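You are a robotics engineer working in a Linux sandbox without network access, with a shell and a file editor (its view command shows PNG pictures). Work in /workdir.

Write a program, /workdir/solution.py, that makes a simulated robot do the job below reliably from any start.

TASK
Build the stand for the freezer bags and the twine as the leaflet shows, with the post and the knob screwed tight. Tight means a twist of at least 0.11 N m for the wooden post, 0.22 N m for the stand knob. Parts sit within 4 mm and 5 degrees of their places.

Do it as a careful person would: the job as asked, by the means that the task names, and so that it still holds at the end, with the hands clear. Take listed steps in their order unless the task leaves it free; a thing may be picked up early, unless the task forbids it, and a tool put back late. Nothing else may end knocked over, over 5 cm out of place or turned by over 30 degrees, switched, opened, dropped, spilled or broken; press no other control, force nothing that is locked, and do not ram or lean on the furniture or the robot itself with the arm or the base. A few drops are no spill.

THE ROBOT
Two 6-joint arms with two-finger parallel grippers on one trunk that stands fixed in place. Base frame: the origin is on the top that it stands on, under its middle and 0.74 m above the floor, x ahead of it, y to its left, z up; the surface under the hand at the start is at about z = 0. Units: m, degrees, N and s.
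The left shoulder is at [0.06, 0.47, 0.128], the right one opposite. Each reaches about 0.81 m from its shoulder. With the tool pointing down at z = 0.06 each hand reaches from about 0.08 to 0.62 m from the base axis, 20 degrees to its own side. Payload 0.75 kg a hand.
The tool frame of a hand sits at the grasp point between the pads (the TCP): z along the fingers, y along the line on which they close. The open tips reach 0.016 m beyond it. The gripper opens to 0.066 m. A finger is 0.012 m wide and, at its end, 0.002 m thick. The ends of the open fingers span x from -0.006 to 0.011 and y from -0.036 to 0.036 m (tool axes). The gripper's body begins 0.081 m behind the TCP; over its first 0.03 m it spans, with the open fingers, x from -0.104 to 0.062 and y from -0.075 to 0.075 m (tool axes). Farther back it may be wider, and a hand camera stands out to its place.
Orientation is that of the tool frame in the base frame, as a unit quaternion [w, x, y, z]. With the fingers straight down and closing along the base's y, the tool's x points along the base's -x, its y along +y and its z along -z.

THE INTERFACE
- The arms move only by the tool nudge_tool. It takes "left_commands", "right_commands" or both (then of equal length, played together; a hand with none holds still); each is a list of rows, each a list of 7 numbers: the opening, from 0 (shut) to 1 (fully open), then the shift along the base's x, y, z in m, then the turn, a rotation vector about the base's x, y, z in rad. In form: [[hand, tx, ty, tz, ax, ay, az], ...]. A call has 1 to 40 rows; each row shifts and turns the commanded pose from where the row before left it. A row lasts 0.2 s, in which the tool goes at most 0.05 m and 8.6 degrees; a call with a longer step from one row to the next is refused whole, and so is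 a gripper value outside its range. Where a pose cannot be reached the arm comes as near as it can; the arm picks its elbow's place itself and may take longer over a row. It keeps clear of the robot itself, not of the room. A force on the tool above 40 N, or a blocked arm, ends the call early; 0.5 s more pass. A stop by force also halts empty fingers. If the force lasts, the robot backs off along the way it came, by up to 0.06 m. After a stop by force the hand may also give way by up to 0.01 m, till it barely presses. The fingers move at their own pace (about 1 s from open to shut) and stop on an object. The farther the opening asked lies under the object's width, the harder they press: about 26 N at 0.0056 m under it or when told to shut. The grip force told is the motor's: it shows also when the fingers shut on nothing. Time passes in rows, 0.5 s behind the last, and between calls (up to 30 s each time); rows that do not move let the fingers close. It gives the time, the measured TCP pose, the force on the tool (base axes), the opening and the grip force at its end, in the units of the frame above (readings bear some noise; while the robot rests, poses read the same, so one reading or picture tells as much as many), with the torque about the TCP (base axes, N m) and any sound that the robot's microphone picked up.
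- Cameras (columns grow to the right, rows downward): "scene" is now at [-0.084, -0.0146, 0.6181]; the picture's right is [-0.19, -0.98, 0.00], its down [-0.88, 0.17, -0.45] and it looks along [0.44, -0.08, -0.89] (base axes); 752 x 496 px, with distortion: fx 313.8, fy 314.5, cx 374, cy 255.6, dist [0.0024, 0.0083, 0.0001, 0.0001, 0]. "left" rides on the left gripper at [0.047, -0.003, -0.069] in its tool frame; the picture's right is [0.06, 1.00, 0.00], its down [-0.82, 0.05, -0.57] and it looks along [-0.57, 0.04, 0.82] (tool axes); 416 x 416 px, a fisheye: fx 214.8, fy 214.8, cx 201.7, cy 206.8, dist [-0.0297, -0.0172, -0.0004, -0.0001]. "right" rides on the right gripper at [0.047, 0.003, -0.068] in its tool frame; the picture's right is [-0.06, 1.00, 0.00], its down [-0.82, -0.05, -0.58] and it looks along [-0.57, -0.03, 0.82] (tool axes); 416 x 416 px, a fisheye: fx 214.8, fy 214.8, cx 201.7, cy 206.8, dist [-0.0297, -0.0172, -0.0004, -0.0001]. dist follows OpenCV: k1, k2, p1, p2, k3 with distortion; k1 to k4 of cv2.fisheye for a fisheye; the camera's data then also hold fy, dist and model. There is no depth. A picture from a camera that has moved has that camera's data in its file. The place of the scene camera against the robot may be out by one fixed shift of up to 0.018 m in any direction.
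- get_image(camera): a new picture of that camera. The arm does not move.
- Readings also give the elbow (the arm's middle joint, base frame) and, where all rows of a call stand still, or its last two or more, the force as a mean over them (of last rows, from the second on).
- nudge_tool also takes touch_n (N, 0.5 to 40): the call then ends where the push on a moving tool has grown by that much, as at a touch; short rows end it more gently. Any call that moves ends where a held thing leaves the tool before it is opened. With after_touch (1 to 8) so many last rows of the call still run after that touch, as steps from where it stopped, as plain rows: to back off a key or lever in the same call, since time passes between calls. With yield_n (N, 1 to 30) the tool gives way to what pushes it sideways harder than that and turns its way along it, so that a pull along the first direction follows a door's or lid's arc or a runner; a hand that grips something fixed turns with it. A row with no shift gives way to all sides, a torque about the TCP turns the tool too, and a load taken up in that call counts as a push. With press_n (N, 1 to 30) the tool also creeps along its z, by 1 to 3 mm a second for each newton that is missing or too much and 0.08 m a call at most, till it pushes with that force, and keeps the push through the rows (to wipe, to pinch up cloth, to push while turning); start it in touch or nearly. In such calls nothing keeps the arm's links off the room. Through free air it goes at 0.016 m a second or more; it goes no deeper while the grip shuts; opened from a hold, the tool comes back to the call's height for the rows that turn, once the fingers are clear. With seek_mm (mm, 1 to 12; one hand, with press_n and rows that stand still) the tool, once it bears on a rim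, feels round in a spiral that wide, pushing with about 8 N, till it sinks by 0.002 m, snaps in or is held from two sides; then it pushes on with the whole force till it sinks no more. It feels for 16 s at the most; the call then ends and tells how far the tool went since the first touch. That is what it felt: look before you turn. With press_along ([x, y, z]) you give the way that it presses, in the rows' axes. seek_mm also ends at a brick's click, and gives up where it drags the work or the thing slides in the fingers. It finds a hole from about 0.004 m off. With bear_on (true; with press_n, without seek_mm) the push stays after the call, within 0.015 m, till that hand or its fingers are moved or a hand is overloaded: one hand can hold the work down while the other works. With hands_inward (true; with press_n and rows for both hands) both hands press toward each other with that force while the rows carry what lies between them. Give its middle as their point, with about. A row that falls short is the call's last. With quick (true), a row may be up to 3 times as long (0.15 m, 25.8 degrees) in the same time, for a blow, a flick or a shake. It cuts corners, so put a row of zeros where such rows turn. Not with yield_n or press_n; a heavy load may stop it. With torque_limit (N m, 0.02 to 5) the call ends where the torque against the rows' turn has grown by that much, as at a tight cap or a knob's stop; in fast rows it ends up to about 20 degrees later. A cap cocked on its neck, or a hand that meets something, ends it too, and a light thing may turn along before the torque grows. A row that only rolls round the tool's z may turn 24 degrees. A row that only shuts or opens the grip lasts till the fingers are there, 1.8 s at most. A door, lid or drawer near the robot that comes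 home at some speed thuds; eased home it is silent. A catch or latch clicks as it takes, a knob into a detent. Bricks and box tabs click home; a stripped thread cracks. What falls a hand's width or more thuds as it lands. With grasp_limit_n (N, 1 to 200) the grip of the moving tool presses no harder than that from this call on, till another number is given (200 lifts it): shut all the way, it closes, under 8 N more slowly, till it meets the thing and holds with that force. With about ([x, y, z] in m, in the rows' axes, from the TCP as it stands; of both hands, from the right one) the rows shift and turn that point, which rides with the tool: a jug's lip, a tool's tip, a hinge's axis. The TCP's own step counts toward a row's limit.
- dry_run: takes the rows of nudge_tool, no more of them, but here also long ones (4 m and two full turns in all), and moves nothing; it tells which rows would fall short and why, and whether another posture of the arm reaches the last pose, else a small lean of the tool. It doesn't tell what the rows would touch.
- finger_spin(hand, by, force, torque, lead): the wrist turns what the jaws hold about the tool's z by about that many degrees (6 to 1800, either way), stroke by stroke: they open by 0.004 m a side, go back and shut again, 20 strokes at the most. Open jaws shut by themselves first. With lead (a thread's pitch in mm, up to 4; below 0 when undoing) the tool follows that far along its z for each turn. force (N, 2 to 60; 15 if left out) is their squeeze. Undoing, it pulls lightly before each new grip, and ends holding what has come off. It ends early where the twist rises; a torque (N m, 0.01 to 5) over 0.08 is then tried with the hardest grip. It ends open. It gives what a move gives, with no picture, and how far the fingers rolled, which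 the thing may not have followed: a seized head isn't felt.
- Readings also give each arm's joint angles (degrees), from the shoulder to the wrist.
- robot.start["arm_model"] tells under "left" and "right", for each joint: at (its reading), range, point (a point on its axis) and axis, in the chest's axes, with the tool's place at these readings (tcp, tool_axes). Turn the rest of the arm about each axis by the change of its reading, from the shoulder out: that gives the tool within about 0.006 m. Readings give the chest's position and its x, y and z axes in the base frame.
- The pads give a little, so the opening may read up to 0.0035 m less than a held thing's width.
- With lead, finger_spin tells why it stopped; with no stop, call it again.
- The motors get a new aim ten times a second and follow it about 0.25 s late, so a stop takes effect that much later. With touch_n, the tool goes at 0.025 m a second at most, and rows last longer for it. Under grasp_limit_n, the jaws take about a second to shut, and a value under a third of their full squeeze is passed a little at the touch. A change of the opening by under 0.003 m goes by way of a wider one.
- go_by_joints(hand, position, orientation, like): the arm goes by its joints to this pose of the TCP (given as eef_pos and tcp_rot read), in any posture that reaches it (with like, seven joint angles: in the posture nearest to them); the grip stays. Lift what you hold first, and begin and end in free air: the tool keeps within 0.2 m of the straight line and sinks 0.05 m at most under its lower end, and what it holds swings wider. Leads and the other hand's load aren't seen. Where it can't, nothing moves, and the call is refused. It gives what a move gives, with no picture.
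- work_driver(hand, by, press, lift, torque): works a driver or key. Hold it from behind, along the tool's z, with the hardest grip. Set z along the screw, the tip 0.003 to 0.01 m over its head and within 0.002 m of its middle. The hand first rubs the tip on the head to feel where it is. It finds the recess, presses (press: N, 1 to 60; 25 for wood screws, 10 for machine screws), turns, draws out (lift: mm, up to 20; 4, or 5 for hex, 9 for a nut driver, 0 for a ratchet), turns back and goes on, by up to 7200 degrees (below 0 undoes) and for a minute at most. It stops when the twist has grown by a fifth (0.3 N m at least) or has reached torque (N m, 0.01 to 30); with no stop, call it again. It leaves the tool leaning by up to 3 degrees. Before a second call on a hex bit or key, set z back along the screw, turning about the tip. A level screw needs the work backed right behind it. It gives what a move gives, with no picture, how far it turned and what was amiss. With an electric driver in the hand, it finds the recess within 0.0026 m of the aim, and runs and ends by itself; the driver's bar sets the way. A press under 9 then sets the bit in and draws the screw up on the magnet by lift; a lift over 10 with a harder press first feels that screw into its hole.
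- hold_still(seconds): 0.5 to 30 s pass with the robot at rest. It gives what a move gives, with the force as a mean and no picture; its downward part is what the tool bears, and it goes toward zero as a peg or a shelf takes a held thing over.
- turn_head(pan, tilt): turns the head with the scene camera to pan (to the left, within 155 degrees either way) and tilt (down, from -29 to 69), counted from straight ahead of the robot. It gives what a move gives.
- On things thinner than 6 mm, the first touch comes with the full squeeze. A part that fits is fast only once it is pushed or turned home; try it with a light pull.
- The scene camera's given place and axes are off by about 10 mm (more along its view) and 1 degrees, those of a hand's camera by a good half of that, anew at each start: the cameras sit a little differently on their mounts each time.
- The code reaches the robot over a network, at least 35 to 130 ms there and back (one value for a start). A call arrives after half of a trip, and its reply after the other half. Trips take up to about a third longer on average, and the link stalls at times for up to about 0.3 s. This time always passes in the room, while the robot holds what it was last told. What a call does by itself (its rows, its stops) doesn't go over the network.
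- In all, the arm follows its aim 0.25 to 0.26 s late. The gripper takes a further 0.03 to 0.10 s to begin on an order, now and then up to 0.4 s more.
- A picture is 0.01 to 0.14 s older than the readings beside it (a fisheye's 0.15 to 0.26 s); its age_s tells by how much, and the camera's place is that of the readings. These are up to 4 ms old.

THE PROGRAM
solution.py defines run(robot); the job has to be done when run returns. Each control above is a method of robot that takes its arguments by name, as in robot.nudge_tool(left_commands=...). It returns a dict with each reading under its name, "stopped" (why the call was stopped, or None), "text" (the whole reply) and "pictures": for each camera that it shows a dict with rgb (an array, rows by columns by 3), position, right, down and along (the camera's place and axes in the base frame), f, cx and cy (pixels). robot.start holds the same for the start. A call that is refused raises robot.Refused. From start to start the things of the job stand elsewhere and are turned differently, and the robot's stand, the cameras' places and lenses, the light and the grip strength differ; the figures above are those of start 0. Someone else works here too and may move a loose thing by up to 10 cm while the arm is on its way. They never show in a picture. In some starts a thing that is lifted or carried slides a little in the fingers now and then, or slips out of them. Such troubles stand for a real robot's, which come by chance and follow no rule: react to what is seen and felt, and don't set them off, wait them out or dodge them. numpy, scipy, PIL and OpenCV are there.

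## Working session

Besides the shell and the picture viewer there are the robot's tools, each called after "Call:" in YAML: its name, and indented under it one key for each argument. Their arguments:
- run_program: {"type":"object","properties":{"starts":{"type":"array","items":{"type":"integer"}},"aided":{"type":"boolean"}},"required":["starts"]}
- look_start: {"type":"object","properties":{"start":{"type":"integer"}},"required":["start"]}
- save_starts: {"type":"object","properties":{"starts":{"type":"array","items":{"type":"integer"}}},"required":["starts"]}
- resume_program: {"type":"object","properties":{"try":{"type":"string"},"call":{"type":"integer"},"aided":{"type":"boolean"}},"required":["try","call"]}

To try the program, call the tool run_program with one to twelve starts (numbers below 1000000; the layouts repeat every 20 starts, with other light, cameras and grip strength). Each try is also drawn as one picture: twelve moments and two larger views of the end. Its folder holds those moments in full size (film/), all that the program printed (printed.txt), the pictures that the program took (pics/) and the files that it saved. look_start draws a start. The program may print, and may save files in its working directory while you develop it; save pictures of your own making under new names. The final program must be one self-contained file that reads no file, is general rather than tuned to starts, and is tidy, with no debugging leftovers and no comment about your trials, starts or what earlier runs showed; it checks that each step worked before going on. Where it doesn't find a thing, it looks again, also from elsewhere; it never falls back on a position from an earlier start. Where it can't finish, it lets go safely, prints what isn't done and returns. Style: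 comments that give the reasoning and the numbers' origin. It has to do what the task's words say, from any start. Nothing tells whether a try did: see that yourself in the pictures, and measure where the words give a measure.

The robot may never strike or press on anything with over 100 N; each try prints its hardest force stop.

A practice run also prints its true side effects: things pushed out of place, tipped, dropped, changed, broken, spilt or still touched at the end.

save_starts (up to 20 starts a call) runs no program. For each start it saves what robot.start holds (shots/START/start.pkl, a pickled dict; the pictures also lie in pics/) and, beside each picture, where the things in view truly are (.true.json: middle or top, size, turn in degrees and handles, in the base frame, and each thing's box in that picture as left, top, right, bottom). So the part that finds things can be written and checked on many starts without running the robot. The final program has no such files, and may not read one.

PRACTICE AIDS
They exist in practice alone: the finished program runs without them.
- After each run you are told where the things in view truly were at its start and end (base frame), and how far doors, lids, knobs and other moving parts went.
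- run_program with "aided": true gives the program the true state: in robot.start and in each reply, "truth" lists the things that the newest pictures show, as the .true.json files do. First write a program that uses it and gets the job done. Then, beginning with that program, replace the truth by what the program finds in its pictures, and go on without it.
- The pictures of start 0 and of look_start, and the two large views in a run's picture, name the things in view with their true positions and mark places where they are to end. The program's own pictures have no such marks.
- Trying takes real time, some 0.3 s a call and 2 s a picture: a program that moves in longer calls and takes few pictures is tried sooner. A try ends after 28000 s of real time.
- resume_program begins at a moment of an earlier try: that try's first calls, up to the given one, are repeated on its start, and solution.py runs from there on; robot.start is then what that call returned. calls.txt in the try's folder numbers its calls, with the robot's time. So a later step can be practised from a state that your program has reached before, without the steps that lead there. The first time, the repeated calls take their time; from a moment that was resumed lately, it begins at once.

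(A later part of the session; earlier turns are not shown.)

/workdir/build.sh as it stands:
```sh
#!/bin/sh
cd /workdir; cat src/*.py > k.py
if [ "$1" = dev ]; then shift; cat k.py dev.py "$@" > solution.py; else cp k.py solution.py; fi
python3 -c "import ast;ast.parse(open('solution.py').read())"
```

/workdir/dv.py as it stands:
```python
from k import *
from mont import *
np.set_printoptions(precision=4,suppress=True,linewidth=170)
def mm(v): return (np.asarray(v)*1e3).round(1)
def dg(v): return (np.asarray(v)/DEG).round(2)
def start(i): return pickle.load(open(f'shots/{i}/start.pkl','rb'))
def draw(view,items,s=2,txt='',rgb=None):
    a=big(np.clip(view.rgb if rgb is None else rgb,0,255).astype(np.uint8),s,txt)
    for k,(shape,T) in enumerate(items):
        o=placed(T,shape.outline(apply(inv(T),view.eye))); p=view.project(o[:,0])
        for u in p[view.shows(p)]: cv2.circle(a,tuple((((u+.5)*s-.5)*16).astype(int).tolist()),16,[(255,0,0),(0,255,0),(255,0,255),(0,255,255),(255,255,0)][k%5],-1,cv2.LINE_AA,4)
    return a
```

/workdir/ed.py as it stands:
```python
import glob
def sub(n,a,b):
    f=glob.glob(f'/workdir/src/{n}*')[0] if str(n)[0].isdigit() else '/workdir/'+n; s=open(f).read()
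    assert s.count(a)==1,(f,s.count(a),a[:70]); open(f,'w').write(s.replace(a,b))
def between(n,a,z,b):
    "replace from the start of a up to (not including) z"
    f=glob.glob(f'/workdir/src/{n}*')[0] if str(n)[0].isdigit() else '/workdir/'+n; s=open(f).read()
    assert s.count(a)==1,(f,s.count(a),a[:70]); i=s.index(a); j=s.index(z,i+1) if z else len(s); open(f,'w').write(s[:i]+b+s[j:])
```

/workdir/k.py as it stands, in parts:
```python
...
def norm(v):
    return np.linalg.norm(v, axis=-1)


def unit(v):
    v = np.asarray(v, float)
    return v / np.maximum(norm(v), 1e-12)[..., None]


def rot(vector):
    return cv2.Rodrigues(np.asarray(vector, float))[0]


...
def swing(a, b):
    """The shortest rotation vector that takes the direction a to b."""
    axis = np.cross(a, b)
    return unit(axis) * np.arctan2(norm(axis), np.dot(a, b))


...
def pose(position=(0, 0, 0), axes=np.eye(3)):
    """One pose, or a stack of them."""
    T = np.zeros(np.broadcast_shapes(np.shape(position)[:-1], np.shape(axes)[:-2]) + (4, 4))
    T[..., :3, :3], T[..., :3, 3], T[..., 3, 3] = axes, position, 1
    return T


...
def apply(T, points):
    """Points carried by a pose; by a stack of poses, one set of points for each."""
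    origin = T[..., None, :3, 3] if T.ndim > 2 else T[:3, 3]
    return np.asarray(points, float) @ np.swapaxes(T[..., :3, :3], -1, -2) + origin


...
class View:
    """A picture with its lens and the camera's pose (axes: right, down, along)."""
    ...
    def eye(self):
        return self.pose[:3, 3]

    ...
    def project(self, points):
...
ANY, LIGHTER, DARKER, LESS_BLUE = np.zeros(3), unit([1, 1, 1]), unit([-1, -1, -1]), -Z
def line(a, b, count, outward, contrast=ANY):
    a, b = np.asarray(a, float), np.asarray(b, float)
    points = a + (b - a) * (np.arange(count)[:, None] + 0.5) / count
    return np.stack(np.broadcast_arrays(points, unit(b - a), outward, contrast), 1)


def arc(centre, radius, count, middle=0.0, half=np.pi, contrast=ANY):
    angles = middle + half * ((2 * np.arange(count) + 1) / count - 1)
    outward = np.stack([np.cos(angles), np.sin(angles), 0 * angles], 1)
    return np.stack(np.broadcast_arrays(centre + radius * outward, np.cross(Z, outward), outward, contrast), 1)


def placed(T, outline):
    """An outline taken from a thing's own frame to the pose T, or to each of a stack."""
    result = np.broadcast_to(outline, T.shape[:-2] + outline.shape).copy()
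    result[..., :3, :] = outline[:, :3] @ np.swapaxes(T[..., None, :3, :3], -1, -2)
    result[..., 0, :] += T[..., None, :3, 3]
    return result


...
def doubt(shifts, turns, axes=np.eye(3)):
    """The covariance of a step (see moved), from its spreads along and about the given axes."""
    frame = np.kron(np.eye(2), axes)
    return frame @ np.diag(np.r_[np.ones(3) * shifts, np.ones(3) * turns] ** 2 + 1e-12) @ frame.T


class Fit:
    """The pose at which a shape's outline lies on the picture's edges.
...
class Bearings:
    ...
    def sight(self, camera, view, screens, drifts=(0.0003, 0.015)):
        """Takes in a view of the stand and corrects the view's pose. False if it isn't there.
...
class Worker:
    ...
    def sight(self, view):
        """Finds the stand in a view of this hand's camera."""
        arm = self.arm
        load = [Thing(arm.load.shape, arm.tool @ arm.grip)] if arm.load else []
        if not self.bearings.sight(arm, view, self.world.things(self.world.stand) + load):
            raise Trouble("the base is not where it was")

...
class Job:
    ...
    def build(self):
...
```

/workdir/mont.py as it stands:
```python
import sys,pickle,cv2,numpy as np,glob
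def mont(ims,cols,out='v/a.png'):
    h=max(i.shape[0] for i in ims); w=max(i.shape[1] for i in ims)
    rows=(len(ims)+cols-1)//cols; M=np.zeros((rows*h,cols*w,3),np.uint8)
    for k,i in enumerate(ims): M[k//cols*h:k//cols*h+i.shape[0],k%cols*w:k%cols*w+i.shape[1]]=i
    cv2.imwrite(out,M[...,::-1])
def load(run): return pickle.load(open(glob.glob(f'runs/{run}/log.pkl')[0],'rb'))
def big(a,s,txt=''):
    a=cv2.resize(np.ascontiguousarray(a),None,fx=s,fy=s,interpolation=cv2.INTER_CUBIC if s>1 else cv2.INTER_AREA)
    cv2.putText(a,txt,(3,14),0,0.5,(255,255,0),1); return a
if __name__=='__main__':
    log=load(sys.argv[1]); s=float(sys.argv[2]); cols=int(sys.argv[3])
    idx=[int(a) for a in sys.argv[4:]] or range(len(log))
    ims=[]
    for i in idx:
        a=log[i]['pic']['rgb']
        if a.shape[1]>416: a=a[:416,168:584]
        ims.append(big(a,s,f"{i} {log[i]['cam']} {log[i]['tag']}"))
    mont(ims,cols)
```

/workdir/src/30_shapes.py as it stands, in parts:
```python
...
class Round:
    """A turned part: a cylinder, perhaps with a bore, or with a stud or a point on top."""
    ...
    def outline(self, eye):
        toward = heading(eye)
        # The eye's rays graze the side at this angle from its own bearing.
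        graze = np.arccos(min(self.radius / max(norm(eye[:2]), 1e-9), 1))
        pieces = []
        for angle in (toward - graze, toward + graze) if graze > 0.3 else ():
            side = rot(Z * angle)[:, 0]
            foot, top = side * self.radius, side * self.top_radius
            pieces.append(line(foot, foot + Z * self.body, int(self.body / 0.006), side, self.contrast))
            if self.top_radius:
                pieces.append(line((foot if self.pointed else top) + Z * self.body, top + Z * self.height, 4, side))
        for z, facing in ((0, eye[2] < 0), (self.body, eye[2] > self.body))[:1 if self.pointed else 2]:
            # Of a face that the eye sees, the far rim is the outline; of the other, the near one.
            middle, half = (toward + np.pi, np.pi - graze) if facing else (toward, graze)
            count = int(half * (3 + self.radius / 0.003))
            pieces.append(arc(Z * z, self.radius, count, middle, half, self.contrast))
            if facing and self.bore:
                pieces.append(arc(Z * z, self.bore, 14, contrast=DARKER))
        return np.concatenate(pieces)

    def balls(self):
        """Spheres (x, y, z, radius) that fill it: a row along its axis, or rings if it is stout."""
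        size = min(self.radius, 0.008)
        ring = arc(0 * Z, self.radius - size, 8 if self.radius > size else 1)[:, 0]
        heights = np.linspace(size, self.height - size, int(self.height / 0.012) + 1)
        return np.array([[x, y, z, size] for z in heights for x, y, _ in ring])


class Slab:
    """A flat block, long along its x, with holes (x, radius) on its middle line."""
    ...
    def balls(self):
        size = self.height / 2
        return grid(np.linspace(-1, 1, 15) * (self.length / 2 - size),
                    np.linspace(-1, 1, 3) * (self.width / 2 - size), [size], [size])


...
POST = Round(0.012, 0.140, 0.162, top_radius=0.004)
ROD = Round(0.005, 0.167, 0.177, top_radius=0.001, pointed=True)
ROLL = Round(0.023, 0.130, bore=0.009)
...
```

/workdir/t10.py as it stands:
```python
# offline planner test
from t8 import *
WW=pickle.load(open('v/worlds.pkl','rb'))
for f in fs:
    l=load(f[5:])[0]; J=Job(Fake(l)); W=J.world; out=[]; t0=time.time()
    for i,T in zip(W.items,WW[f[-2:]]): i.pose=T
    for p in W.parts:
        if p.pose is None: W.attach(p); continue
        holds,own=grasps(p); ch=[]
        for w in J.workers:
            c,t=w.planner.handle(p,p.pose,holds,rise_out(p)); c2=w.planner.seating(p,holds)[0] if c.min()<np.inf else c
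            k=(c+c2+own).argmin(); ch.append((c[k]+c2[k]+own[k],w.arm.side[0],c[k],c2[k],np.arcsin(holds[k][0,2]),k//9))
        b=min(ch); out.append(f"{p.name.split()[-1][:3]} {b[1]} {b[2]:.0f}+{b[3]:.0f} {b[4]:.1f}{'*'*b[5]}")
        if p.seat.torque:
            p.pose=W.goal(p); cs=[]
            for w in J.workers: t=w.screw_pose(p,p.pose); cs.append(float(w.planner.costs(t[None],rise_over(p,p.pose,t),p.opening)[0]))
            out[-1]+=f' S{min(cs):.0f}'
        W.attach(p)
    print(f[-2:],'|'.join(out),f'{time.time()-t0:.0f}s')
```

```bash
cd /workdir
cut -c1-170 runs/022_start0/out.txt | awk 'NR<62 || NR>84'
```

```text
[2]   route left 1 0.0s [-13. -24. 104.   0. 100. -13.]
[8]   route right 1 0.0s [ 13. -24. 104.   0. 100.  13.]
[12] == prepare t 14.5
[15]  sight head True 0.87:105 moved (-7.0 0.5) err(5.0 18.4 0.0) tilt0 z0.0 trim (-0.2 -0.5 0.1) <0.1 -0.0 0.0>
[15] survey base:19 roll:18 tray:22 tray:22 post:23 rod:24 rod:24 spoo:23 yoke:23 knob:25
[15]   route left 1 0.0s [-72.  27.  61.   0.  92. -90.]
[18]  sight left True 0.86:115 moved (-0.9 -11.4) err(4.1 7.0 0.0) tilt0 z0.0 trim (0.1 0.2 -0.9) <-0.0 -0.0 0.0>
[18]   route left 1 0.0s [-72.  27.  61.  -2.  91.  90.]
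[21]  sight left True 0.92:126 moved (0.3 -1.1) err(4.4 5.9 0.0) tilt0 z0.0 trim (0.4 0.1 -0.2) <-0.1 0.1 -0.0>
[21]   route left 1 0.0s [-72.  27.  61.  -2.  91.   0.]
[24]  sight left True 0.83:84 moved (-0.0 -0.2) err(4.4 5.7 0.0) tilt0 z0.0 trim (0.4 0.2 -0.3) <-0.1 0.1 0.1>
[24]   route left 1 0.0s [-72.  28.  72.  -2.  79.   0.]
[27]  sight left True 0.82:64 moved (0.4 -1.5) err(4.7 4.3 0.0) tilt0 z0.0 trim (0.3 -0.3 -0.6) <0.1 -0.1 0.1>
[27]   route left 2 0.0s [-13. -24. 104.  -2. 100. -13.]
[30]   route right 1 0.0s [ 72.  26.  62.   0.  92. -90.]
[33]  sight right True 0.91:122 moved (-6.8 -1.3) err(-2.1 2.9 0.0) tilt0 z0.0 trim (0.1 0.3 -0.1) <-0.0 -0.1 -0.0>
[33]   route right 1 0.0s [72. 27. 63. -3. 92. 92.]
[36]  sight right True 0.84:111 moved (0.6 0.6) err(-1.4 3.5 0.0) tilt0 z0.0 trim (0.5 -0.1 -0.1) <-0.0 0.1 -0.0>
[36]   route right 1 0.0s [72. 27. 62. -3. 92.  2.]
[39]  sight right True 0.84:112 moved (0.1 0.4) err(-1.4 3.9 0.0) tilt0 z0.0 trim (0.2 0.0 0.0) <-0.1 0.0 -0.0>
[39]   route right 1 0.0s [72. 28. 74. -4. 80.  2.]
[42]  sight right True 0.88:103 moved (0.1 0.1) err(-1.3 4.0 0.0) tilt0 z0.0 trim (0.0 0.1 -0.1) <-0.1 -0.0 -0.1>
[42]   route right 1 0.0s [ 14. -25. 105.  -4. 101.  15.]
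[44] == draw_near t 73.1
[44] == fit post t 73.1
[46]  sight head True 0.87:105 moved (0.5 0.1) err(-0.9 4.1 0.0) tilt0 z0.0 trim (-0.1 -0.1 0.2) <0.1 0.0 0.0>
[46] survey base:4 roll:5 tray:8 tray:5 post:9 rod:9 rod:10 spoo:6 yoke:4 knob:8
[46]   route left 2 0.0s [-43.   3.  95.  -8.  65.  19.]
[50]  spot post 0.87:50 moved (-0.2 -3.1 3.6) <1.0 -0.5> err(-2.2 5.7 -1.6) tilt0 z0.004
[60]   lower True 8 off (-0.9 -0.5 0.6) <0.4 0.1 -0.1>
[62]  spot post 0.93:54 moved (0.7 0.3 1.6) <0.0 0.3> err(-1.5 6.0 0.0) tilt0 z0.004
[64]   lower True 2 off (-0.5 -1.3 -0.0) <-0.0 -0.1 0.5>
[70]  load 0.95:54/0.93:53 w 0.0226 slid (-1.2 0.4 -0.4) <-0.2 -1.6 0.1> err(-0.2 5.4 0.9) tilt1 z0.057
[70]   route left 2 0.0s [-73.  18.  77.  -2.  68.  -1.]
[74]  load 0.91:52/0.91:52 w 0.0226 slid (0.7 -0.3 -0.3) <-0.2 -0.5 0.0> err(-0.2 3.1 -0.6) tilt1 z0.054
[74]  sight left True 0.82:75 moved (0.4 -0.0) err(-0.4 4.1 0.0) tilt0 z0.0 trim (0.0 -0.0 -0.1) <-0.0 -0.0 0.0>
[91]   lower True 15 off (3.1 -5.6 -15.1) <1.7 0.8 0.3>
[93]  load 0.84:48/0.91:51 w 0.0226 slid (1.2 0.1 -3.0) <0.4 1.6 -0.1> err(0.5 3.8 -2.7) tilt0 z0.031
[97]  sight left True 0.83:77 moved (-0.1 -0.1) err(-0.5 4.0 0.0) tilt0 z0.0 trim (0.2 0.3 0.1) <-0.0 0.1 0.0>
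[97]  spot post 0.86:64 moved (-0.4 0.1 -0.8) <-0.0 0.4> err(0.0 3.8 -3.4) tilt0 z0.031
[97]  inspect post (0.5 -0.2 1.6)
[97] == tighten post t 125.3
[97]   route left 2 0.1s [-13. -24. 104.  -2.  99. -13.]
[101]   route right 2 0.0s [  73.   27.   54.   -4.  100. -142.]
[105]  sight right True 0.90:108 moved (-0.5 0.1) err(-1.0 4.1 0.0) tilt0 z0.0 trim (0.2 0.3 0.0) <-0.1 0.0 0.1>
[105]  spot post 0.97:73 moved (-1.2 0.0 0.9) <-0.2 0.0> err(-1.7 3.9 -2.5) tilt0 z0.031
[105]  inspect post (-0.7 -0.1 2.5)
[119]   lower True 12 off (-0.5 -0.4 0.5) <0.3 0.2 0.1>
[124]  turn 0 (1.6 -0.7 148.1) F [-0.1, 2.8, 7.7]
[129]  sight right True 0.95:93 moved (0.0 0.1) err(-1.0 4.2 0.0) tilt0 z0.0 trim (-0.0 0.0 0.0) <-0.0 0.0 -0.0>
[129]  spot post 0.93:70 moved (0.5 0.0 1.1) <0.1 0.0> err(-1.1 4.0 -1.5) tilt0 z0.03
[129]  inspect post (-0.1 -0.2 2.5)
[133]   lower True 3 off (-0.8 -0.2 0.4) <0.3 -0.1 0.1>
[136]  turn 0 (1.6 -3.2 146.2) F [1.2, 2.8, 0.7]
[141]  sight right True 0.95:91 moved (0.2 -3.7) err(-1.8 4.5 0.0) tilt0 z0.0 trim (0.0 -0.0 0.1) <0.0 0.0 -0.0>
[141]  spot post 0.96:72 moved (0.1 -0.1 0.1) <0.2 -0.0> err(-1.8 4.3 -1.4) tilt0 z0.029
[141]  inspect post (-0.0 -0.2 1.6)
[151]   lower True 8 off (0.1 0.0 -0.1) <-0.3 -0.0 -0.3>
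[153]  turn 0 (1.2 -0.8 147.5) F [-0.7, -2.4, 4.1]
[158]  sight right True 0.94:93 moved (0.1 -0.1) err(-1.7 4.4 0.0) tilt0 z0.0 trim (-0.0 -0.1 0.1) <0.0 -0.0 -0.0>
[158]  spot post 0.97:73 moved (-0.0 0.1 0.1) <0.2 0.1> err(-1.7 4.3 -1.3) tilt0 z0.028
[221]   tq 0.124 lag <2.0> <-139.9> [-180.0, 94.0, 102.0]
[222]   tq 0.223 lag <2.3> <-138.3> [-180.0, 93.0, 102.0]
[222]  turn 0.22284282220922033 (1.0 -0.3 138.7) F [0.3, 0.0, 1.1]
[226]  sight right True 0.90:117 moved (-0.2 0.1) err(-1.9 4.6 0.0) tilt0 z0.0 trim (0.1 0.2 -0.0) <-0.0 0.0 0.0>
[226]  spot post 0.93:70 moved (0.3 0.0 -0.8) <0.3 0.2> err(-1.9 4.5 -1.6) tilt0 z0.026
[226]  inspect post (-0.0 -0.1 -1.6)
[226] == fit rod t 297.1
[226]   route right 1 0.0s [ 14. -25. 105.  -4. 101.  15.]
[230]  sight head True 0.95:164 moved (-0.3 -0.0) err(-2.2 4.6 0.0) tilt0 z0.0 trim (0.0 0.0 -0.2) <0.0 -0.0 -0.0>
[230] survey base:5 roll:4 tray:8 tray:6 rod:9 rod:10 spoo:6 yoke:4 knob:8
[231]   route left 2 0.0s [-40.   4.  90.  -2.  86.   4.]
[235]  spot rod 0.87:45 moved (6.1 -4.8 -4.3) <-0.6 1.0> err(1.1 3.0 -10.5) tilt0 z0.004
[246]   lower True 9 off (0.0 0.8 0.1) <0.0 0.1 0.1>
[248]  spot rod 0.75:39 moved (-0.4 0.9 2.4) <-0.9 0.7> err(0.7 3.9 -8.0) tilt0 z0.004
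[251]   lower True 3 off (-0.2 -0.5 -1.0) <-0.3 -0.2 -0.0>
[255]  load 0.66:34/0.74:39 w 0.009 slid (1.2 0.7 20.6) <0.9 -0.9 0.0> err(-1.4 4.6 -29.9) tilt1 z0.061
[255]   route left 2 0.1s [-81.  28.  54.  -1.  97.  68.]
[259]  load 0.78:41/0.77:47 w 0.009 slid (0.5 -1.0 0.3) <-0.4 -0.7 -0.1> err(-2.8 3.7 -31.9) tilt1 z0.071
[259]  sight left True 0.88:168 moved (0.4 0.2) err(-1.8 4.8 0.0) tilt0 z0.0 trim (-0.1 0.0 -0.5) <-0.1 0.2 -0.1>
[271]   lower True 10 off (1.2 0.9 -26.2) <-0.7 -0.1 0.3>
[273]  load 0.89:46/0.82:48 w 0.009 slid (0.2 -0.3 -0.6) <-0.1 -0.6 -0.0> err(-2.9 3.6 -31.0) tilt1 z0.032
[277]  sight left True 0.88:170 moved (-0.1 0.1) err(-1.9 4.9 0.0) tilt0 z0.0 trim (0.0 0.1 -0.6) <-0.1 0.1 -0.1>
[277]  spot rod 0.83:45 moved (-2.1 -0.7 0.3) <0.1 -0.1> err(-2.1 3.1 -4.6) tilt0 z0.006
[277]  inspect rod (-1.3 -0.9 -4.1)
Trying again, since the rod does not sit right
[277]   route left 1 0.0s [-13. -24. 104.  -2.  99. -13.]
[281]  sight head True 0.98:147 moved (-0.1 -0.0) err(-2.0 4.9 0.0) tilt0 z0.0 trim (-0.0 -0.0 -0.1) <0.0 -0.0 0.0>
[281] survey base:5 roll:4 tray:7 tray:6 rod:45 rod:10 spoo:6 yoke:5 knob:8
[282]   route left 2 0.0s [-40.   4.  90.  -2.  86.   5.]
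[286]   FAILED spot 0.98:147/0.42:26
Trying again, since the rod is not where it was
[286]   route left 1 0.0s [-13. -24. 104.  -2.  99. -13.]
[290]  sight head True 0.97:166 moved (-0.1 0.0) err(-2.1 4.9 0.0) tilt0 z0.0 trim (-0.0 -0.1 -0.1) <0.0 -0.0 0.0>
[290] survey base:5 roll:5 tray:7 tray:6 rod:45 rod:10 spoo:6 yoke:5 knob:8
[290]   route left 2 0.0s [-40.   4.  90.  -2.  86.   5.]
[294]  spot rod 0.51:32 moved (-28.8 -19.3 -0.2) <-3.1 -0.6> err(-23.4 -64.1 -6.6) tilt0 z0.004
[306]   lower True 9 off (-0.4 0.3 -1.6) <-0.1 -0.1 0.0>
[308]   FAILED spot 0.51:32/0.09:6
Given up, since the rod is not where it was
```

```bash
cd /workdir && cat > show.py <<'E'
# show.py RUN scale cols [crop=x0,y0,x1,y1] [raw] tag...   (tag = call number; draws logged fits)
from mont import *
log=load(sys.argv[1]); s=float(sys.argv[2]); cols=int(sys.argv[3]); crop=None; raw=False; ims=[]
for a in sys.argv[4:]:
    if a.startswith('crop='): crop=[int(x) for x in a[5:].split(',')] if a[5:] else None; continue
    if a=='raw': raw=not raw; continue
    if '_' in a: log=load(a); continue
    l=[l for l in log if l['tag']=='c'+a][0]; im=big(l['pic']['rgb'],s)
    for k,f in enumerate([] if raw else l['fits']):
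        for u in f['px']: cv2.circle(im,tuple((((u+.5)*s-.5)*16).astype(int).tolist()),14,[(255,0,0),(0,255,0),(255,0,255),(0,255,255),(255,255,0)][k%5],-1,cv2.LINE_AA,4)
    if crop: c=[int(x*s) for x in crop]; im=im[c[1]:c[3],c[0]:c[2]].copy()
    cv2.putText(im,a,(3,14),0,0.5,(255,255,0),1); ims.append(im)
mont(ims,cols)
E
python3 show.py 022_start0 1.8 4 crop=100,0,310,300 62 93 235 248 raw 255 273 raw 255 277
```

```text
(no output)
```

View /workdir/v/a.png

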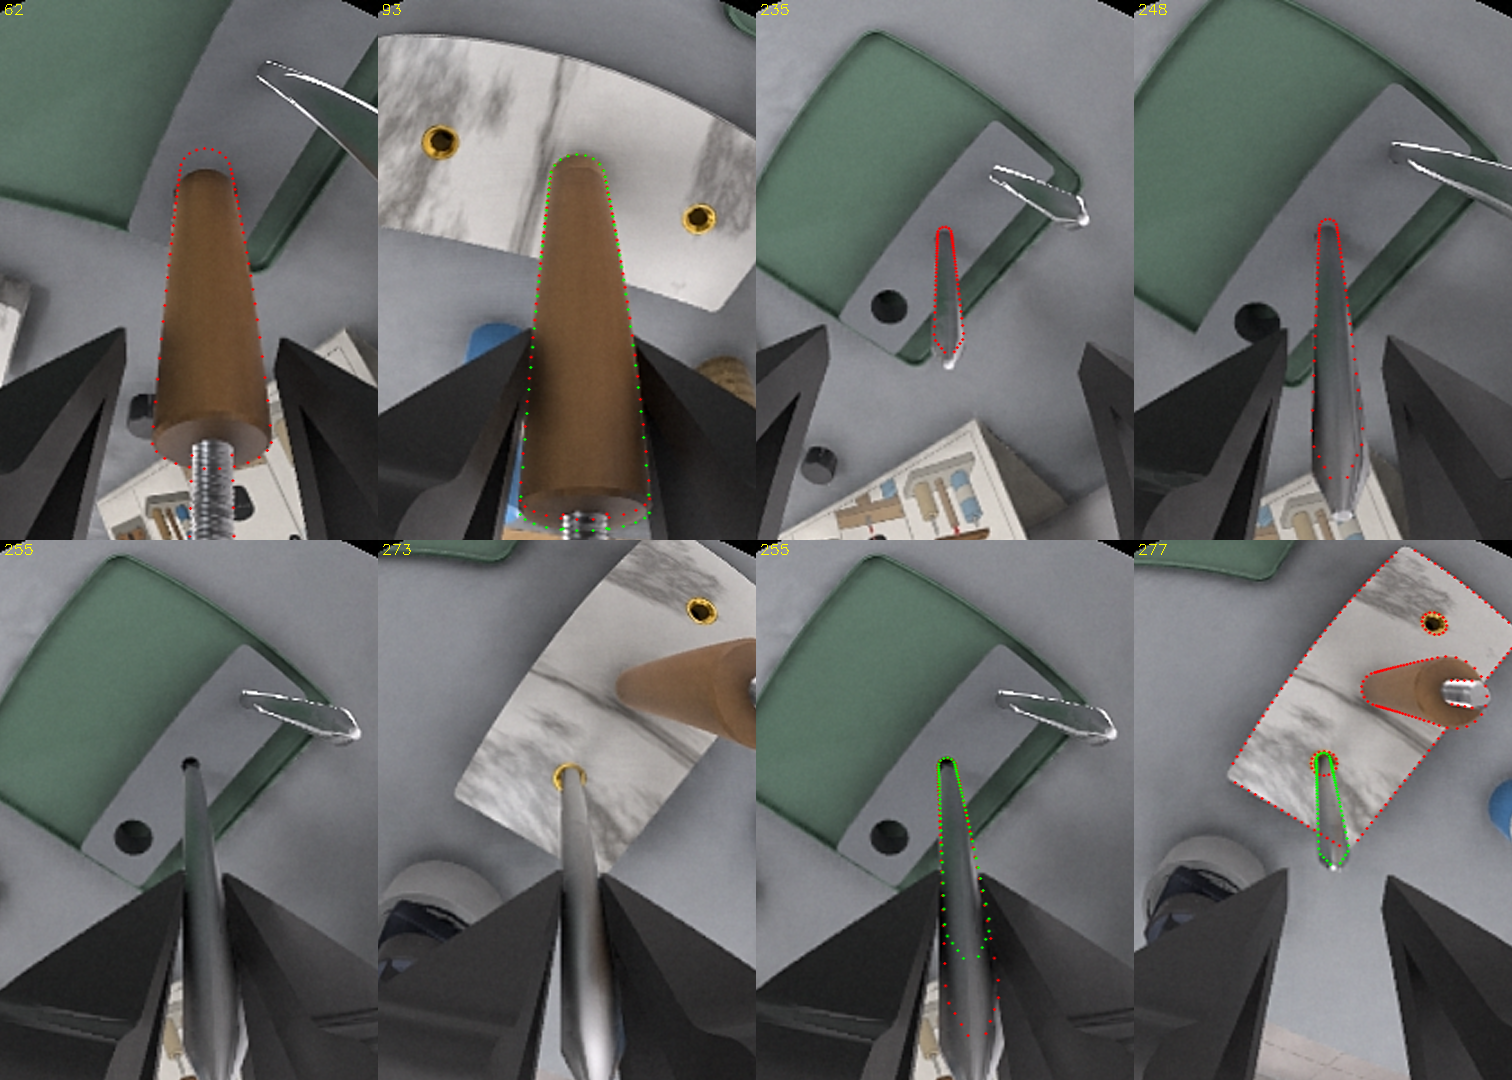

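```bash
cd /workdir && python3 - <<'E'
from ed import *
between(30,'''        for z, facing in ((0, eye[2] < 0)''','''    def balls(self):''','''        # Of a face that the eye sees, the far rim is the outline; of the other, the near one.
        far, near = (toward + np.pi, np.pi - graze), (toward, graze)
        for z, facing in ((0, eye[2] < 0), (self.body, eye[2] > self.body))[:1 if self.pointed else 2]:
            middle, half = far if facing else near
            pieces.append(arc(Z * z, self.radius, int(half * (3 + self.radius / 0.003)), middle, half, self.contrast))
            if facing and self.bore:
                pieces.append(arc(Z * z, self.bore, 14, contrast=DARKER))
        if self.pointed:
            # The point ends in a ball, whose outline is a half circle across the line of sight.
            centre = Z * (self.height - self.top_radius)
            pieces.append(placed(pose(centre, rot(swing(Z, unit(eye - centre)))),
                                 arc(0 * Z, self.top_radius, 7, toward + np.pi, 1.2)))
        elif self.top_radius:
            pieces.append(arc(Z * self.height, self.top_radius, 6, *(far if eye[2] > self.height else near)))
        return np.concatenate(pieces)

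''')
sub(30,"pieces.append(line((foot if self.pointed else top) + Z * self.body, top + Z * self.height, 4, side))","pieces.append(line((foot if self.pointed else top) + Z * self.body,\n                                   top + Z * (self.height - 0.002), 5, side))")
sub(30,"Round(0.005, 0.167, 0.177, top_radius=0.001, pointed=True)","Round(0.005, 0.166, 0.177, top_radius=0.0017, pointed=True)")
E
cat >> dv.py <<'E'
def logged(run,tag,k=-1):
    l=[l for l in load(run) if l['tag']==f'c{tag}'][0]; v=View(l['pic']); f=l['fits'][k]; v.pose=f['view']; v.blind=f['blind'].astype(np.float32); return l,v,f
E
cat > t9.py <<'E'
from dv import *
ims=[]
for tag in (235,248,255,273,277):
    l,v,f=logged('022_start0',tag); T=f['pose']; t=min([t for t in l['truth'] if 'rod' in t['name']],key=lambda t:norm(T[:2,3]-t['centre'][:2]))
    T=T@pose(Z*(t['foot_top_z'][0]-T[2,3])); F=Fit(v,ROD,T,doubt([.002,.002,1e-5],.005),apply(T,Z*.1),reach=4); print(F.support,t['size'] if 'size' in t else t)
    p=v.project(apply(F.pose,Z*.17)).astype(int); s=6; a=draw(v,[(ROD,F.pose)],s,rgb=l['pic']['rgb']); ims.append(a[(p[1]-45)*s:(p[1]+45)*s,(p[0]-26)*s:(p[0]+26)*s])
mont(ims,5)
E
./build.sh; python3 t9.py
```

```text
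0.8701298701298701 [0.01, 0.01, 0.177]
0.7920680231862254 [0.01, 0.01, 0.177]
0.6819966938870012 [0.01, 0.01, 0.177]
0.7496853886228619 [0.01, 0.01, 0.177]
0.760898118317479 [0.01, 0.01, 0.177]
```

View /workdir/v/a.png

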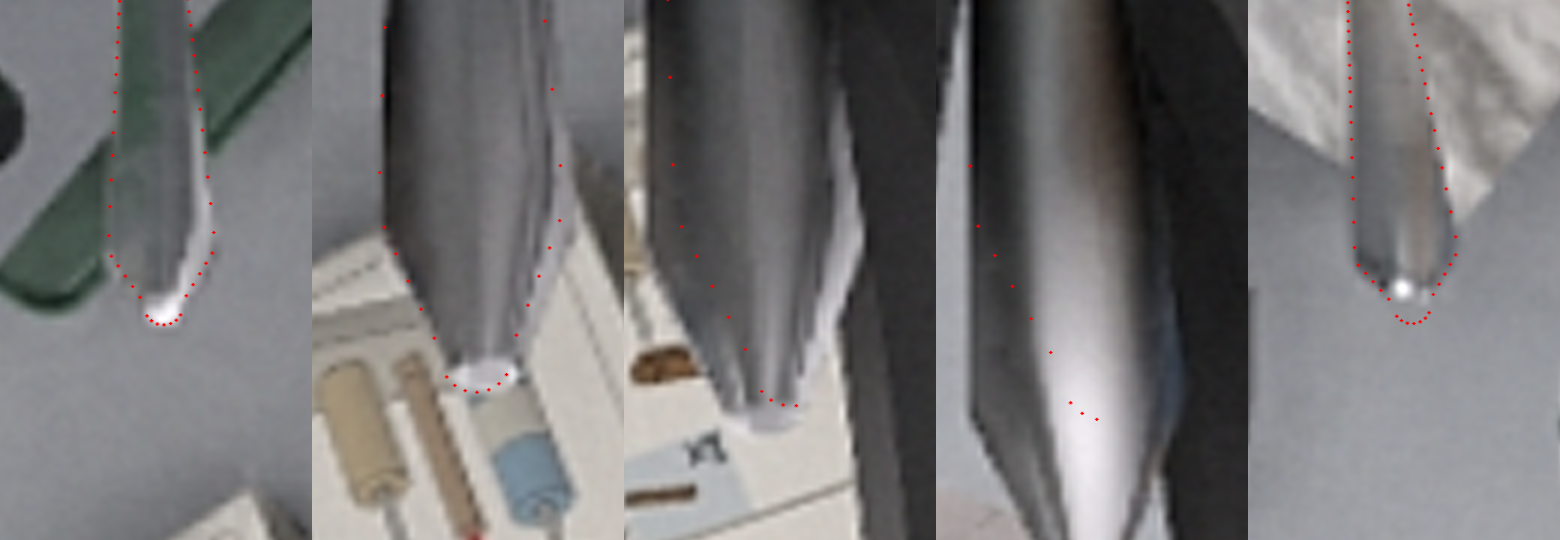

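```bash
cd /workdir && cut -c1-150 runs/022_start0/out.txt | sed -n '62,84p' | grep -v sight; echo; cut -c1-150 runs/022_start1/out.txt | grep -v "route\|head\|survey" | sed -n '11,34p;62,82p'; echo;  cut -c1-150 runs/022_start2/out.txt | grep -B9 -A1 "KEY"; grep -B1 "turn\|tq" runs/022_start2/out.txt | grep "turn\|tq\|lower"| cut -c1-100; tail -12 runs/022_start4/out.txt | grep "load\|route"
```

```text
[158]  inspect post (-0.0 -0.2 0.7)
[163]   lower True 4 off (-0.8 0.8 -1.5) <-0.1 -0.1 0.3>
[170]  turn 0 (1.3 -0.8 145.8) F [0.8, 1.9, -0.8]
[175]  spot post 0.94:70 moved (-0.1 -0.0 -0.1) <0.2 0.0> err(-1.7 4.2 -1.4) tilt0 z0.027
[175]  inspect post (-0.1 -0.2 -0.4)
[182]   lower True 6 off (-0.5 -0.0 -0.2) <-0.2 -0.0 0.0>
[185]   stopped: stopped in row 29 (right hand): the torque grew by the amount asked; the commanded pose is now the measured one
[185]   tq -0.145 lag <0.0> <138.2> [-180.0, 104.0, 102.0]
[186]   tq 0.118 lag <2.0> <138.2> [-180.0, 104.0, 102.0]
[187]   tq 0.187 lag <2.0> <140.2> [-180.0, 102.0, 102.0]
[187]  turn 0.18738922645115974 (1.7 -1.4 146.9) F [-0.6, -0.2, 1.6]
[191]  spot post 0.80:60 moved (-3.8 3.4 0.5) <1.9 -0.1> err(-5.6 7.6 -0.8) tilt0 z0.026
[191]  inspect post (-3.9 3.3 -0.8)
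Trying again, since the post is not right down
[191]   route right 2 0.0s [  73.   27.   55.   -4.   99. -143.]
[195]  spot post 0.96:72 moved (3.7 -3.3 0.0) <0.4 0.3> err(-2.0 4.4 -0.8) tilt0 z0.026
[195]  inspect post (-0.3 -0.1 -0.8)
[210]   lower True 12 off (0.5 -0.2 -0.5) <0.3 0.0 0.0>
[220]   stopped: stopped in row 2 (right hand): the torque grew by the amount asked; the commanded pose is now the measured one
[220]   tq -0.154 lag <0.0> <-140.0> [-180.0, 94.0, 102.0]

[49]  sight right True 0.80:68 moved (0.1 -0.1) err(-1.9 1.8 0.0) tilt0 z0.0 trim (-0.1 -0.1 -0.3) <0.0 0.0 0.0>
[56]   lower True 7 off (0.3 -0.3 1.0) <0.1 -0.0 0.0>
[76]  sight right True 0.82:74 moved (1.0 1.6) err(-1.9 0.7 0.0) tilt0 z0.0 trim (-0.1 -0.0 -0.3) <0.0 0.0 -0.0>
[76] == fit post t 118.1
[84]  spot post 0.92:52 moved (-3.8 -4.7 -3.1) <-0.9 -0.1> err(0.8 3.0 -3.2) tilt0 z0.004
[95]   lower True 9 off (0.0 -0.3 0.7) <0.3 0.4 -0.1>
[97]  spot post 0.73:40 moved (0.5 0.5 -0.8) <-0.3 0.0> err(1.3 3.6 -4.1) tilt0 z0.004
[100]   lower True 3 off (-0.1 -0.7 -1.1) <-0.1 -0.2 0.1>
[104]  load 0.83:50/0.84:50 w 0.0223 slid (-0.9 -0.1 0.7) <0.5 0.9 -0.3> err(1.8 4.0 -4.2) tilt1 z0.059
[108]  load 0.82:49/0.87:52 w 0.0223 slid (1.2 -0.2 -1.0) <-0.4 -0.7 0.3> err(0.3 -0.2 -4.3) tilt1 z0.056
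[108]  sight left True 0.82:114 moved (-0.4 -0.2) err(-2.1 0.4 0.0) tilt0 z0.0 trim (-0.1 -0.1 -0.0) <0.1 -0.1 0.0>
[128]   lower False 17 off (2.9 -4.1 -14.1) <1.4 0.7 -0.1>
[130]  load 0.80:48/0.80:48 w 0.0223 slid (-0.6 0.4 -0.4) <0.4 1.5 -0.3> err(-0.5 -0.1 -3.5) tilt0 z0.031
[134]  sight left True 0.86:79 moved (-0.2 -0.1) err(-2.3 1.3 0.0) tilt0 z0.0 trim (0.2 0.1 0.2) <-0.0 -0.0 -0.0>
[134]  spot post 0.91:68 moved (-0.5 -0.1 0.1) <0.4 0.0> err(-1.1 -0.3 -3.4) tilt0 z0.031
[134]  inspect post (-0.0 -2.0 1.6)
Trying again, since the post does not sit right
[144]  spot post 0.90:67 moved (-1.8 1.0 -0.2) <0.4 -0.4> err(-1.3 0.2 -3.5) tilt0 z0.031
[159]   lower True 13 off (0.0 -0.2 -2.3) <0.1 -0.0 0.1>
[161]  spot post 0.80:60 moved (0.3 0.4 -0.5) <-0.0 0.3> err(-1.0 0.6 -4.1) tilt0 z0.031
[162]   lower True 1 off (0.1 -0.5 -1.5) <-0.6 -0.1 0.0>
[166]  load 0.82:49/0.82:49 w 0.0223 slid (-0.6 0.2 0.9) <-0.3 -1.8 0.2> err(-0.8 -0.8 -4.4) tilt1 z0.079
[169]  load 0.81:48/0.81:48 w 0.0223 slid (0.4 0.0 -0.1) <0.1 -0.1 -0.0> err(-0.9 -0.5 -4.6) tilt1 z0.061
[169]  sight left True 0.86:81 moved (-0.1 -0.1) err(-2.3 0.3 0.0) tilt0 z0.0 trim (0.0 0.1 0.2) <0.0 -0.1 0.0>
[279]   lower True 4 off (-0.6 0.4 0.3) <-0.0 -0.0 -0.2>
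[283]  turn 0 (-0.7 0.8 146.2) F [-0.3, -2.0, 0.2]
[288]  sight right True 0.99:86 moved (-0.1 0.0) err(-3.2 0.4 0.0) tilt0 z0.0 trim (0.1 0.0 -0.0) <0.0 0.1 -0.0>
[288]  spot post 0.96:72 moved (0.1 0.1 0.2) <-0.5 0.5> err(-4.2 1.0 -1.6) tilt0 z0.029
[288]  inspect post (-0.5 1.1 1.4)
[294]   lower True 5 off (-0.7 -0.2 -3.2) <0.3 0.1 0.0>
[304]  turn 0 (-0.5 0.5 144.3) F [-1.2, -1.4, 0.1]
[309]  sight right True 0.99:84 moved (-0.0 0.1) err(-3.2 0.5 0.0) tilt0 z0.0 trim (-0.0 0.1 0.1) <-0.0 0.0 -0.0>
[309]  spot post 0.96:72 moved (0.0 -0.2 0.1) <-0.4 0.4> err(-4.3 0.9 -1.6) tilt0 z0.028
[309]  inspect post (-0.6 1.0 0.4)
[314]   lower True 4 off (-0.2 -0.3 -2.0) <0.0 -0.1 0.1>
[316]  turn 0 (-0.9 -0.7 144.9) F [2.2, 3.7, 0.7]
[321]  sight right True 0.99:85 moved (-0.2 -0.2) err(-3.4 1.3 0.0) tilt0 z0.0 trim (0.5 -0.2 0.1) <0.1 0.2 -0.0>
[321]  spot post 0.91:68 moved (-0.2 -0.2 -0.1) <-0.6 0.4> err(-4.7 1.5 -1.7) tilt0 z0.027
[321]  inspect post (-0.9 1.0 -0.7)
[324]   lower True 3 off (0.2 -0.3 0.6) <0.1 0.0 0.2>
[326]   stopped: stopped in row 28 (right hand): the torque grew by the amount asked; the commanded pose is now the measured one
[326]   tq -0.104 lag <0.0> <127.5> [-142.0, 6.0, -177.0]
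[327]   tq 0.101 lag <1.9> <127.6> [-142.0, 6.0, -177.0]
[328]   tq 0.166 lag <2.5> <129.0> [-142.0, 5.0, -177.0]
[328]  turn 0.16573560654610095 (-1.5 -0.8 147.6) F [0.0, -2.1, 0.3]

[70]   route left 2 0.1s [-76.  28.  62.  -1.  76.   5.]
[74]  load 0.89:51/0.90:52 w 0.0229 slid (-1.9 0.0 1.7) <-0.2 0.3 0.0> err(-4.2 0.1 -2.1) tilt1 z0.054
[74]  sight left True 0.98:89 moved (0.3 -0.1) err(-4.4 1.6 0.0) tilt0 z0.0 trim (-0.0 -0.1 0.0) <-0.0 -0.1 -0.0>
[87]   lower False 11 off (-2.1 -7.8 -3.8) <2.4 0.5 0.1>
[89]  load 0.96:55/0.96:55 w 0.0229 slid (-0.9 -0.2 -0.8) <-1.0 4.0 0.3> err(-4.0 -0.4 -2.0) tilt2 z0.04
[92]  load 0.90:51/0.90:51 w 0.0229 slid (-0.7 0.1 0.7) <-0.0 -2.2 0.0> err(-3.7 -1.1 -2.9) tilt1 z0.061
[92]  sight left True 0.97:88 moved (0.4 0.1) err(-4.0 1.7 0.0) tilt0 z0.0 trim (0.1 -0.1 0.5) <-0.1 0.0 0.1>
[111]   lower True 18 off (3.5 -8.9 -16.6) <3.2 0.5 0.2>
[113]  load 0.79:45/0.82:47 w 0.0229 slid (1.6 -0.1 -3.2) <0.3 1.9 -0.1> err(-3.1 0.3 -13.6) tilt1 z0.04
[114]   KEY left hand out of reach, approached as far as the arm can : row 1 (row 1: the arm can't take that pose from this posture; short by 0.0 m an
Trying again, since the left arm stopped: left hand out of reach, approached as far as the arm can
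[182]   lower True 12 off (0.4 -0.7 -0.6) <0.2 0.1 -0.0>
[192]  turn 0 (-0.5 -3.0 144.9) F [0.0, -0.8, -0.8]
[201]   lower True 2 off (-0.1 -0.1 0.3) <0.1 0.2 0.1>
[203]  turn 0 (-0.1 -3.2 148.4) F [1.6, 6.5, -0.1]
[216]   lower True 7 off (-0.1 0.6 0.2) <0.0 -0.1 0.0>
[219]  turn 0 (1.0 -4.1 145.1) F [1.9, -0.4, 1.3]
[229]   lower True 4 off (0.1 -0.7 -1.8) <-0.0 0.2 0.5>
[237]  turn 0 (0.7 -3.6 150.2) F [-1.3, -6.3, -1.0]
[254]   tq -0.1 lag <0.0> <129.2> [37.0, -7.0, -170.0]
[255]   tq 0.108 lag <1.7> <129.5> [37.0, -7.0, -170.0]
[256]   tq 0.121 lag <1.9> <131.3> [37.0, -9.0, -170.0]
[257]   tq 0.13 lag <1.6> <133.6> [37.0, -10.0, -170.0]
[258]   tq 0.121 lag <1.4> <135.8> [37.0, -10.0, -170.0]
[259]   tq 0.089 lag <1.3> <137.9> [37.0, -10.0, -170.0]
[260]   tq 0.15 lag <1.7> <139.4> [37.0, -10.0, -170.0]
[261]   tq 0.158 lag <1.5> <141.6> [37.0, -11.0, -170.0]
[262]   tq 0.16 lag <1.7> <143.5> [37.0, -12.0, -170.0]
[263]   tq 0.188 lag <1.8> <145.4> [37.0, -14.0, -170.0]
[263]  turn 0.18758355918700684 (0.2 -2.5 148.7) F [-0.9, -3.5, 0.0]
[285]   tq -0.111 lag <0.0> <-139.6> [37.0, -19.0, -170.0]
[286]   tq 0.144 lag <2.0> <-139.6> [37.0, -19.0, -170.0]
[287]   tq 0.19 lag <2.5> <-138.2> [37.0, -19.0, -170.0]
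[287]  turn 0.18960166425072203 (-0.9 -3.0 141.8) F [-0.7, -3.2, -2.9]
[311]   tq -0.2 lag <0.0> <-139.5> [37.0, -24.0, -170.0]
[312]   tq 0.073 lag <2.2> <-139.7> [37.0, -24.0, -170.0]
[313]   tq 0.13 lag <2.7> <-138.1> [37.0, -24.0, -170.0]
[314]   tq 0.177 lag <2.5> <-136.0> [37.0, -24.0, -170.0]
[314]  turn 0.1768939805599838 (0.3 -2.4 141.0) F [1.7, -1.1, -1.2]
[235]  load 0.86:23/0.90:57 w 0.0077 slid (-9.4 -1.7 5.5) <-2.8 7.3 -2.2> err(-1.5 1.4 -12.0) tilt1 z0.062
[235]   route left 2 0.9s [-14. -24. 103.   2. 100. -19.]
```

```bash
cd /workdir && grep "^\[191\]  sight" runs/022_start0/out.txt; cut -c1-150 runs/022_start1/out.txt | grep -v "route\|head\|survey" | sed -n '86,93p'; cut -c1-150 runs/022_start4/out.txt | grep -v "head\|survey" | tail -11 | head -6; python3 show.py 022_start0 1.2 4 crop=50,0,370,330 191 022_start1 $(grep "spot rod" runs/022_start1/out.txt | head -2 | cut -d']' -f1 | tr -d '[') 022_start4 235
```

```text
[191]  sight right True 0.83:101 moved (-0.0 -0.0) err(-1.6 4.4 0.0) tilt0 z0.0 trim (0.0 0.1 -0.1) <-0.0 -0.0 0.1>
[332] == fit rod t 436.6
[341]  spot rod 0.94:51 moved (32.3 -0.5 -5.7) <-0.3 -0.2> err(10.6 3.6 -8.7) tilt0 z0.004
[352]   lower True 8 off (0.1 0.2 0.9) <-0.0 0.4 -0.1>
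[354]  spot rod 0.84:47 moved (2.1 2.2 -0.3) <-0.3 -0.0> err(12.7 5.8 -9.0) tilt0 z0.004
[357]   lower True 3 off (0.4 -1.5 0.7) <0.2 0.0 0.3>
Trying again, since the fingers missed the rod
[370]  spot rod 0.91:49 moved (30.8 -0.7 -5.6) <-0.4 0.2> err(8.9 3.2 -7.8) tilt0 z0.004
[382]   lower True 9 off (-0.5 -0.6 -0.3) <0.1 -0.3 0.4>
[206]   route right 1 0.0s [ 14. -25. 104.  -1.  99.  15.]
[211]   route left 2 0.1s [-61.   4. 100.  46.  90.  64.]
[215]  spot rod 0.87:45 moved (-1.0 -0.3 0.5) <0.2 0.1> err(-3.5 -1.3 -0.7) tilt0 z0.004
[225]   lower True 9 off (0.1 0.4 0.2) <0.0 -0.0 -0.1>
[227]  spot rod 0.88:46 moved (-0.9 -0.5 -0.8) <0.8 0.5> err(-4.4 -1.9 -1.5) tilt0 z0.004
[231]   lower True 4 off (0.8 0.0 -1.1) <0.0 0.1 0.1>
```

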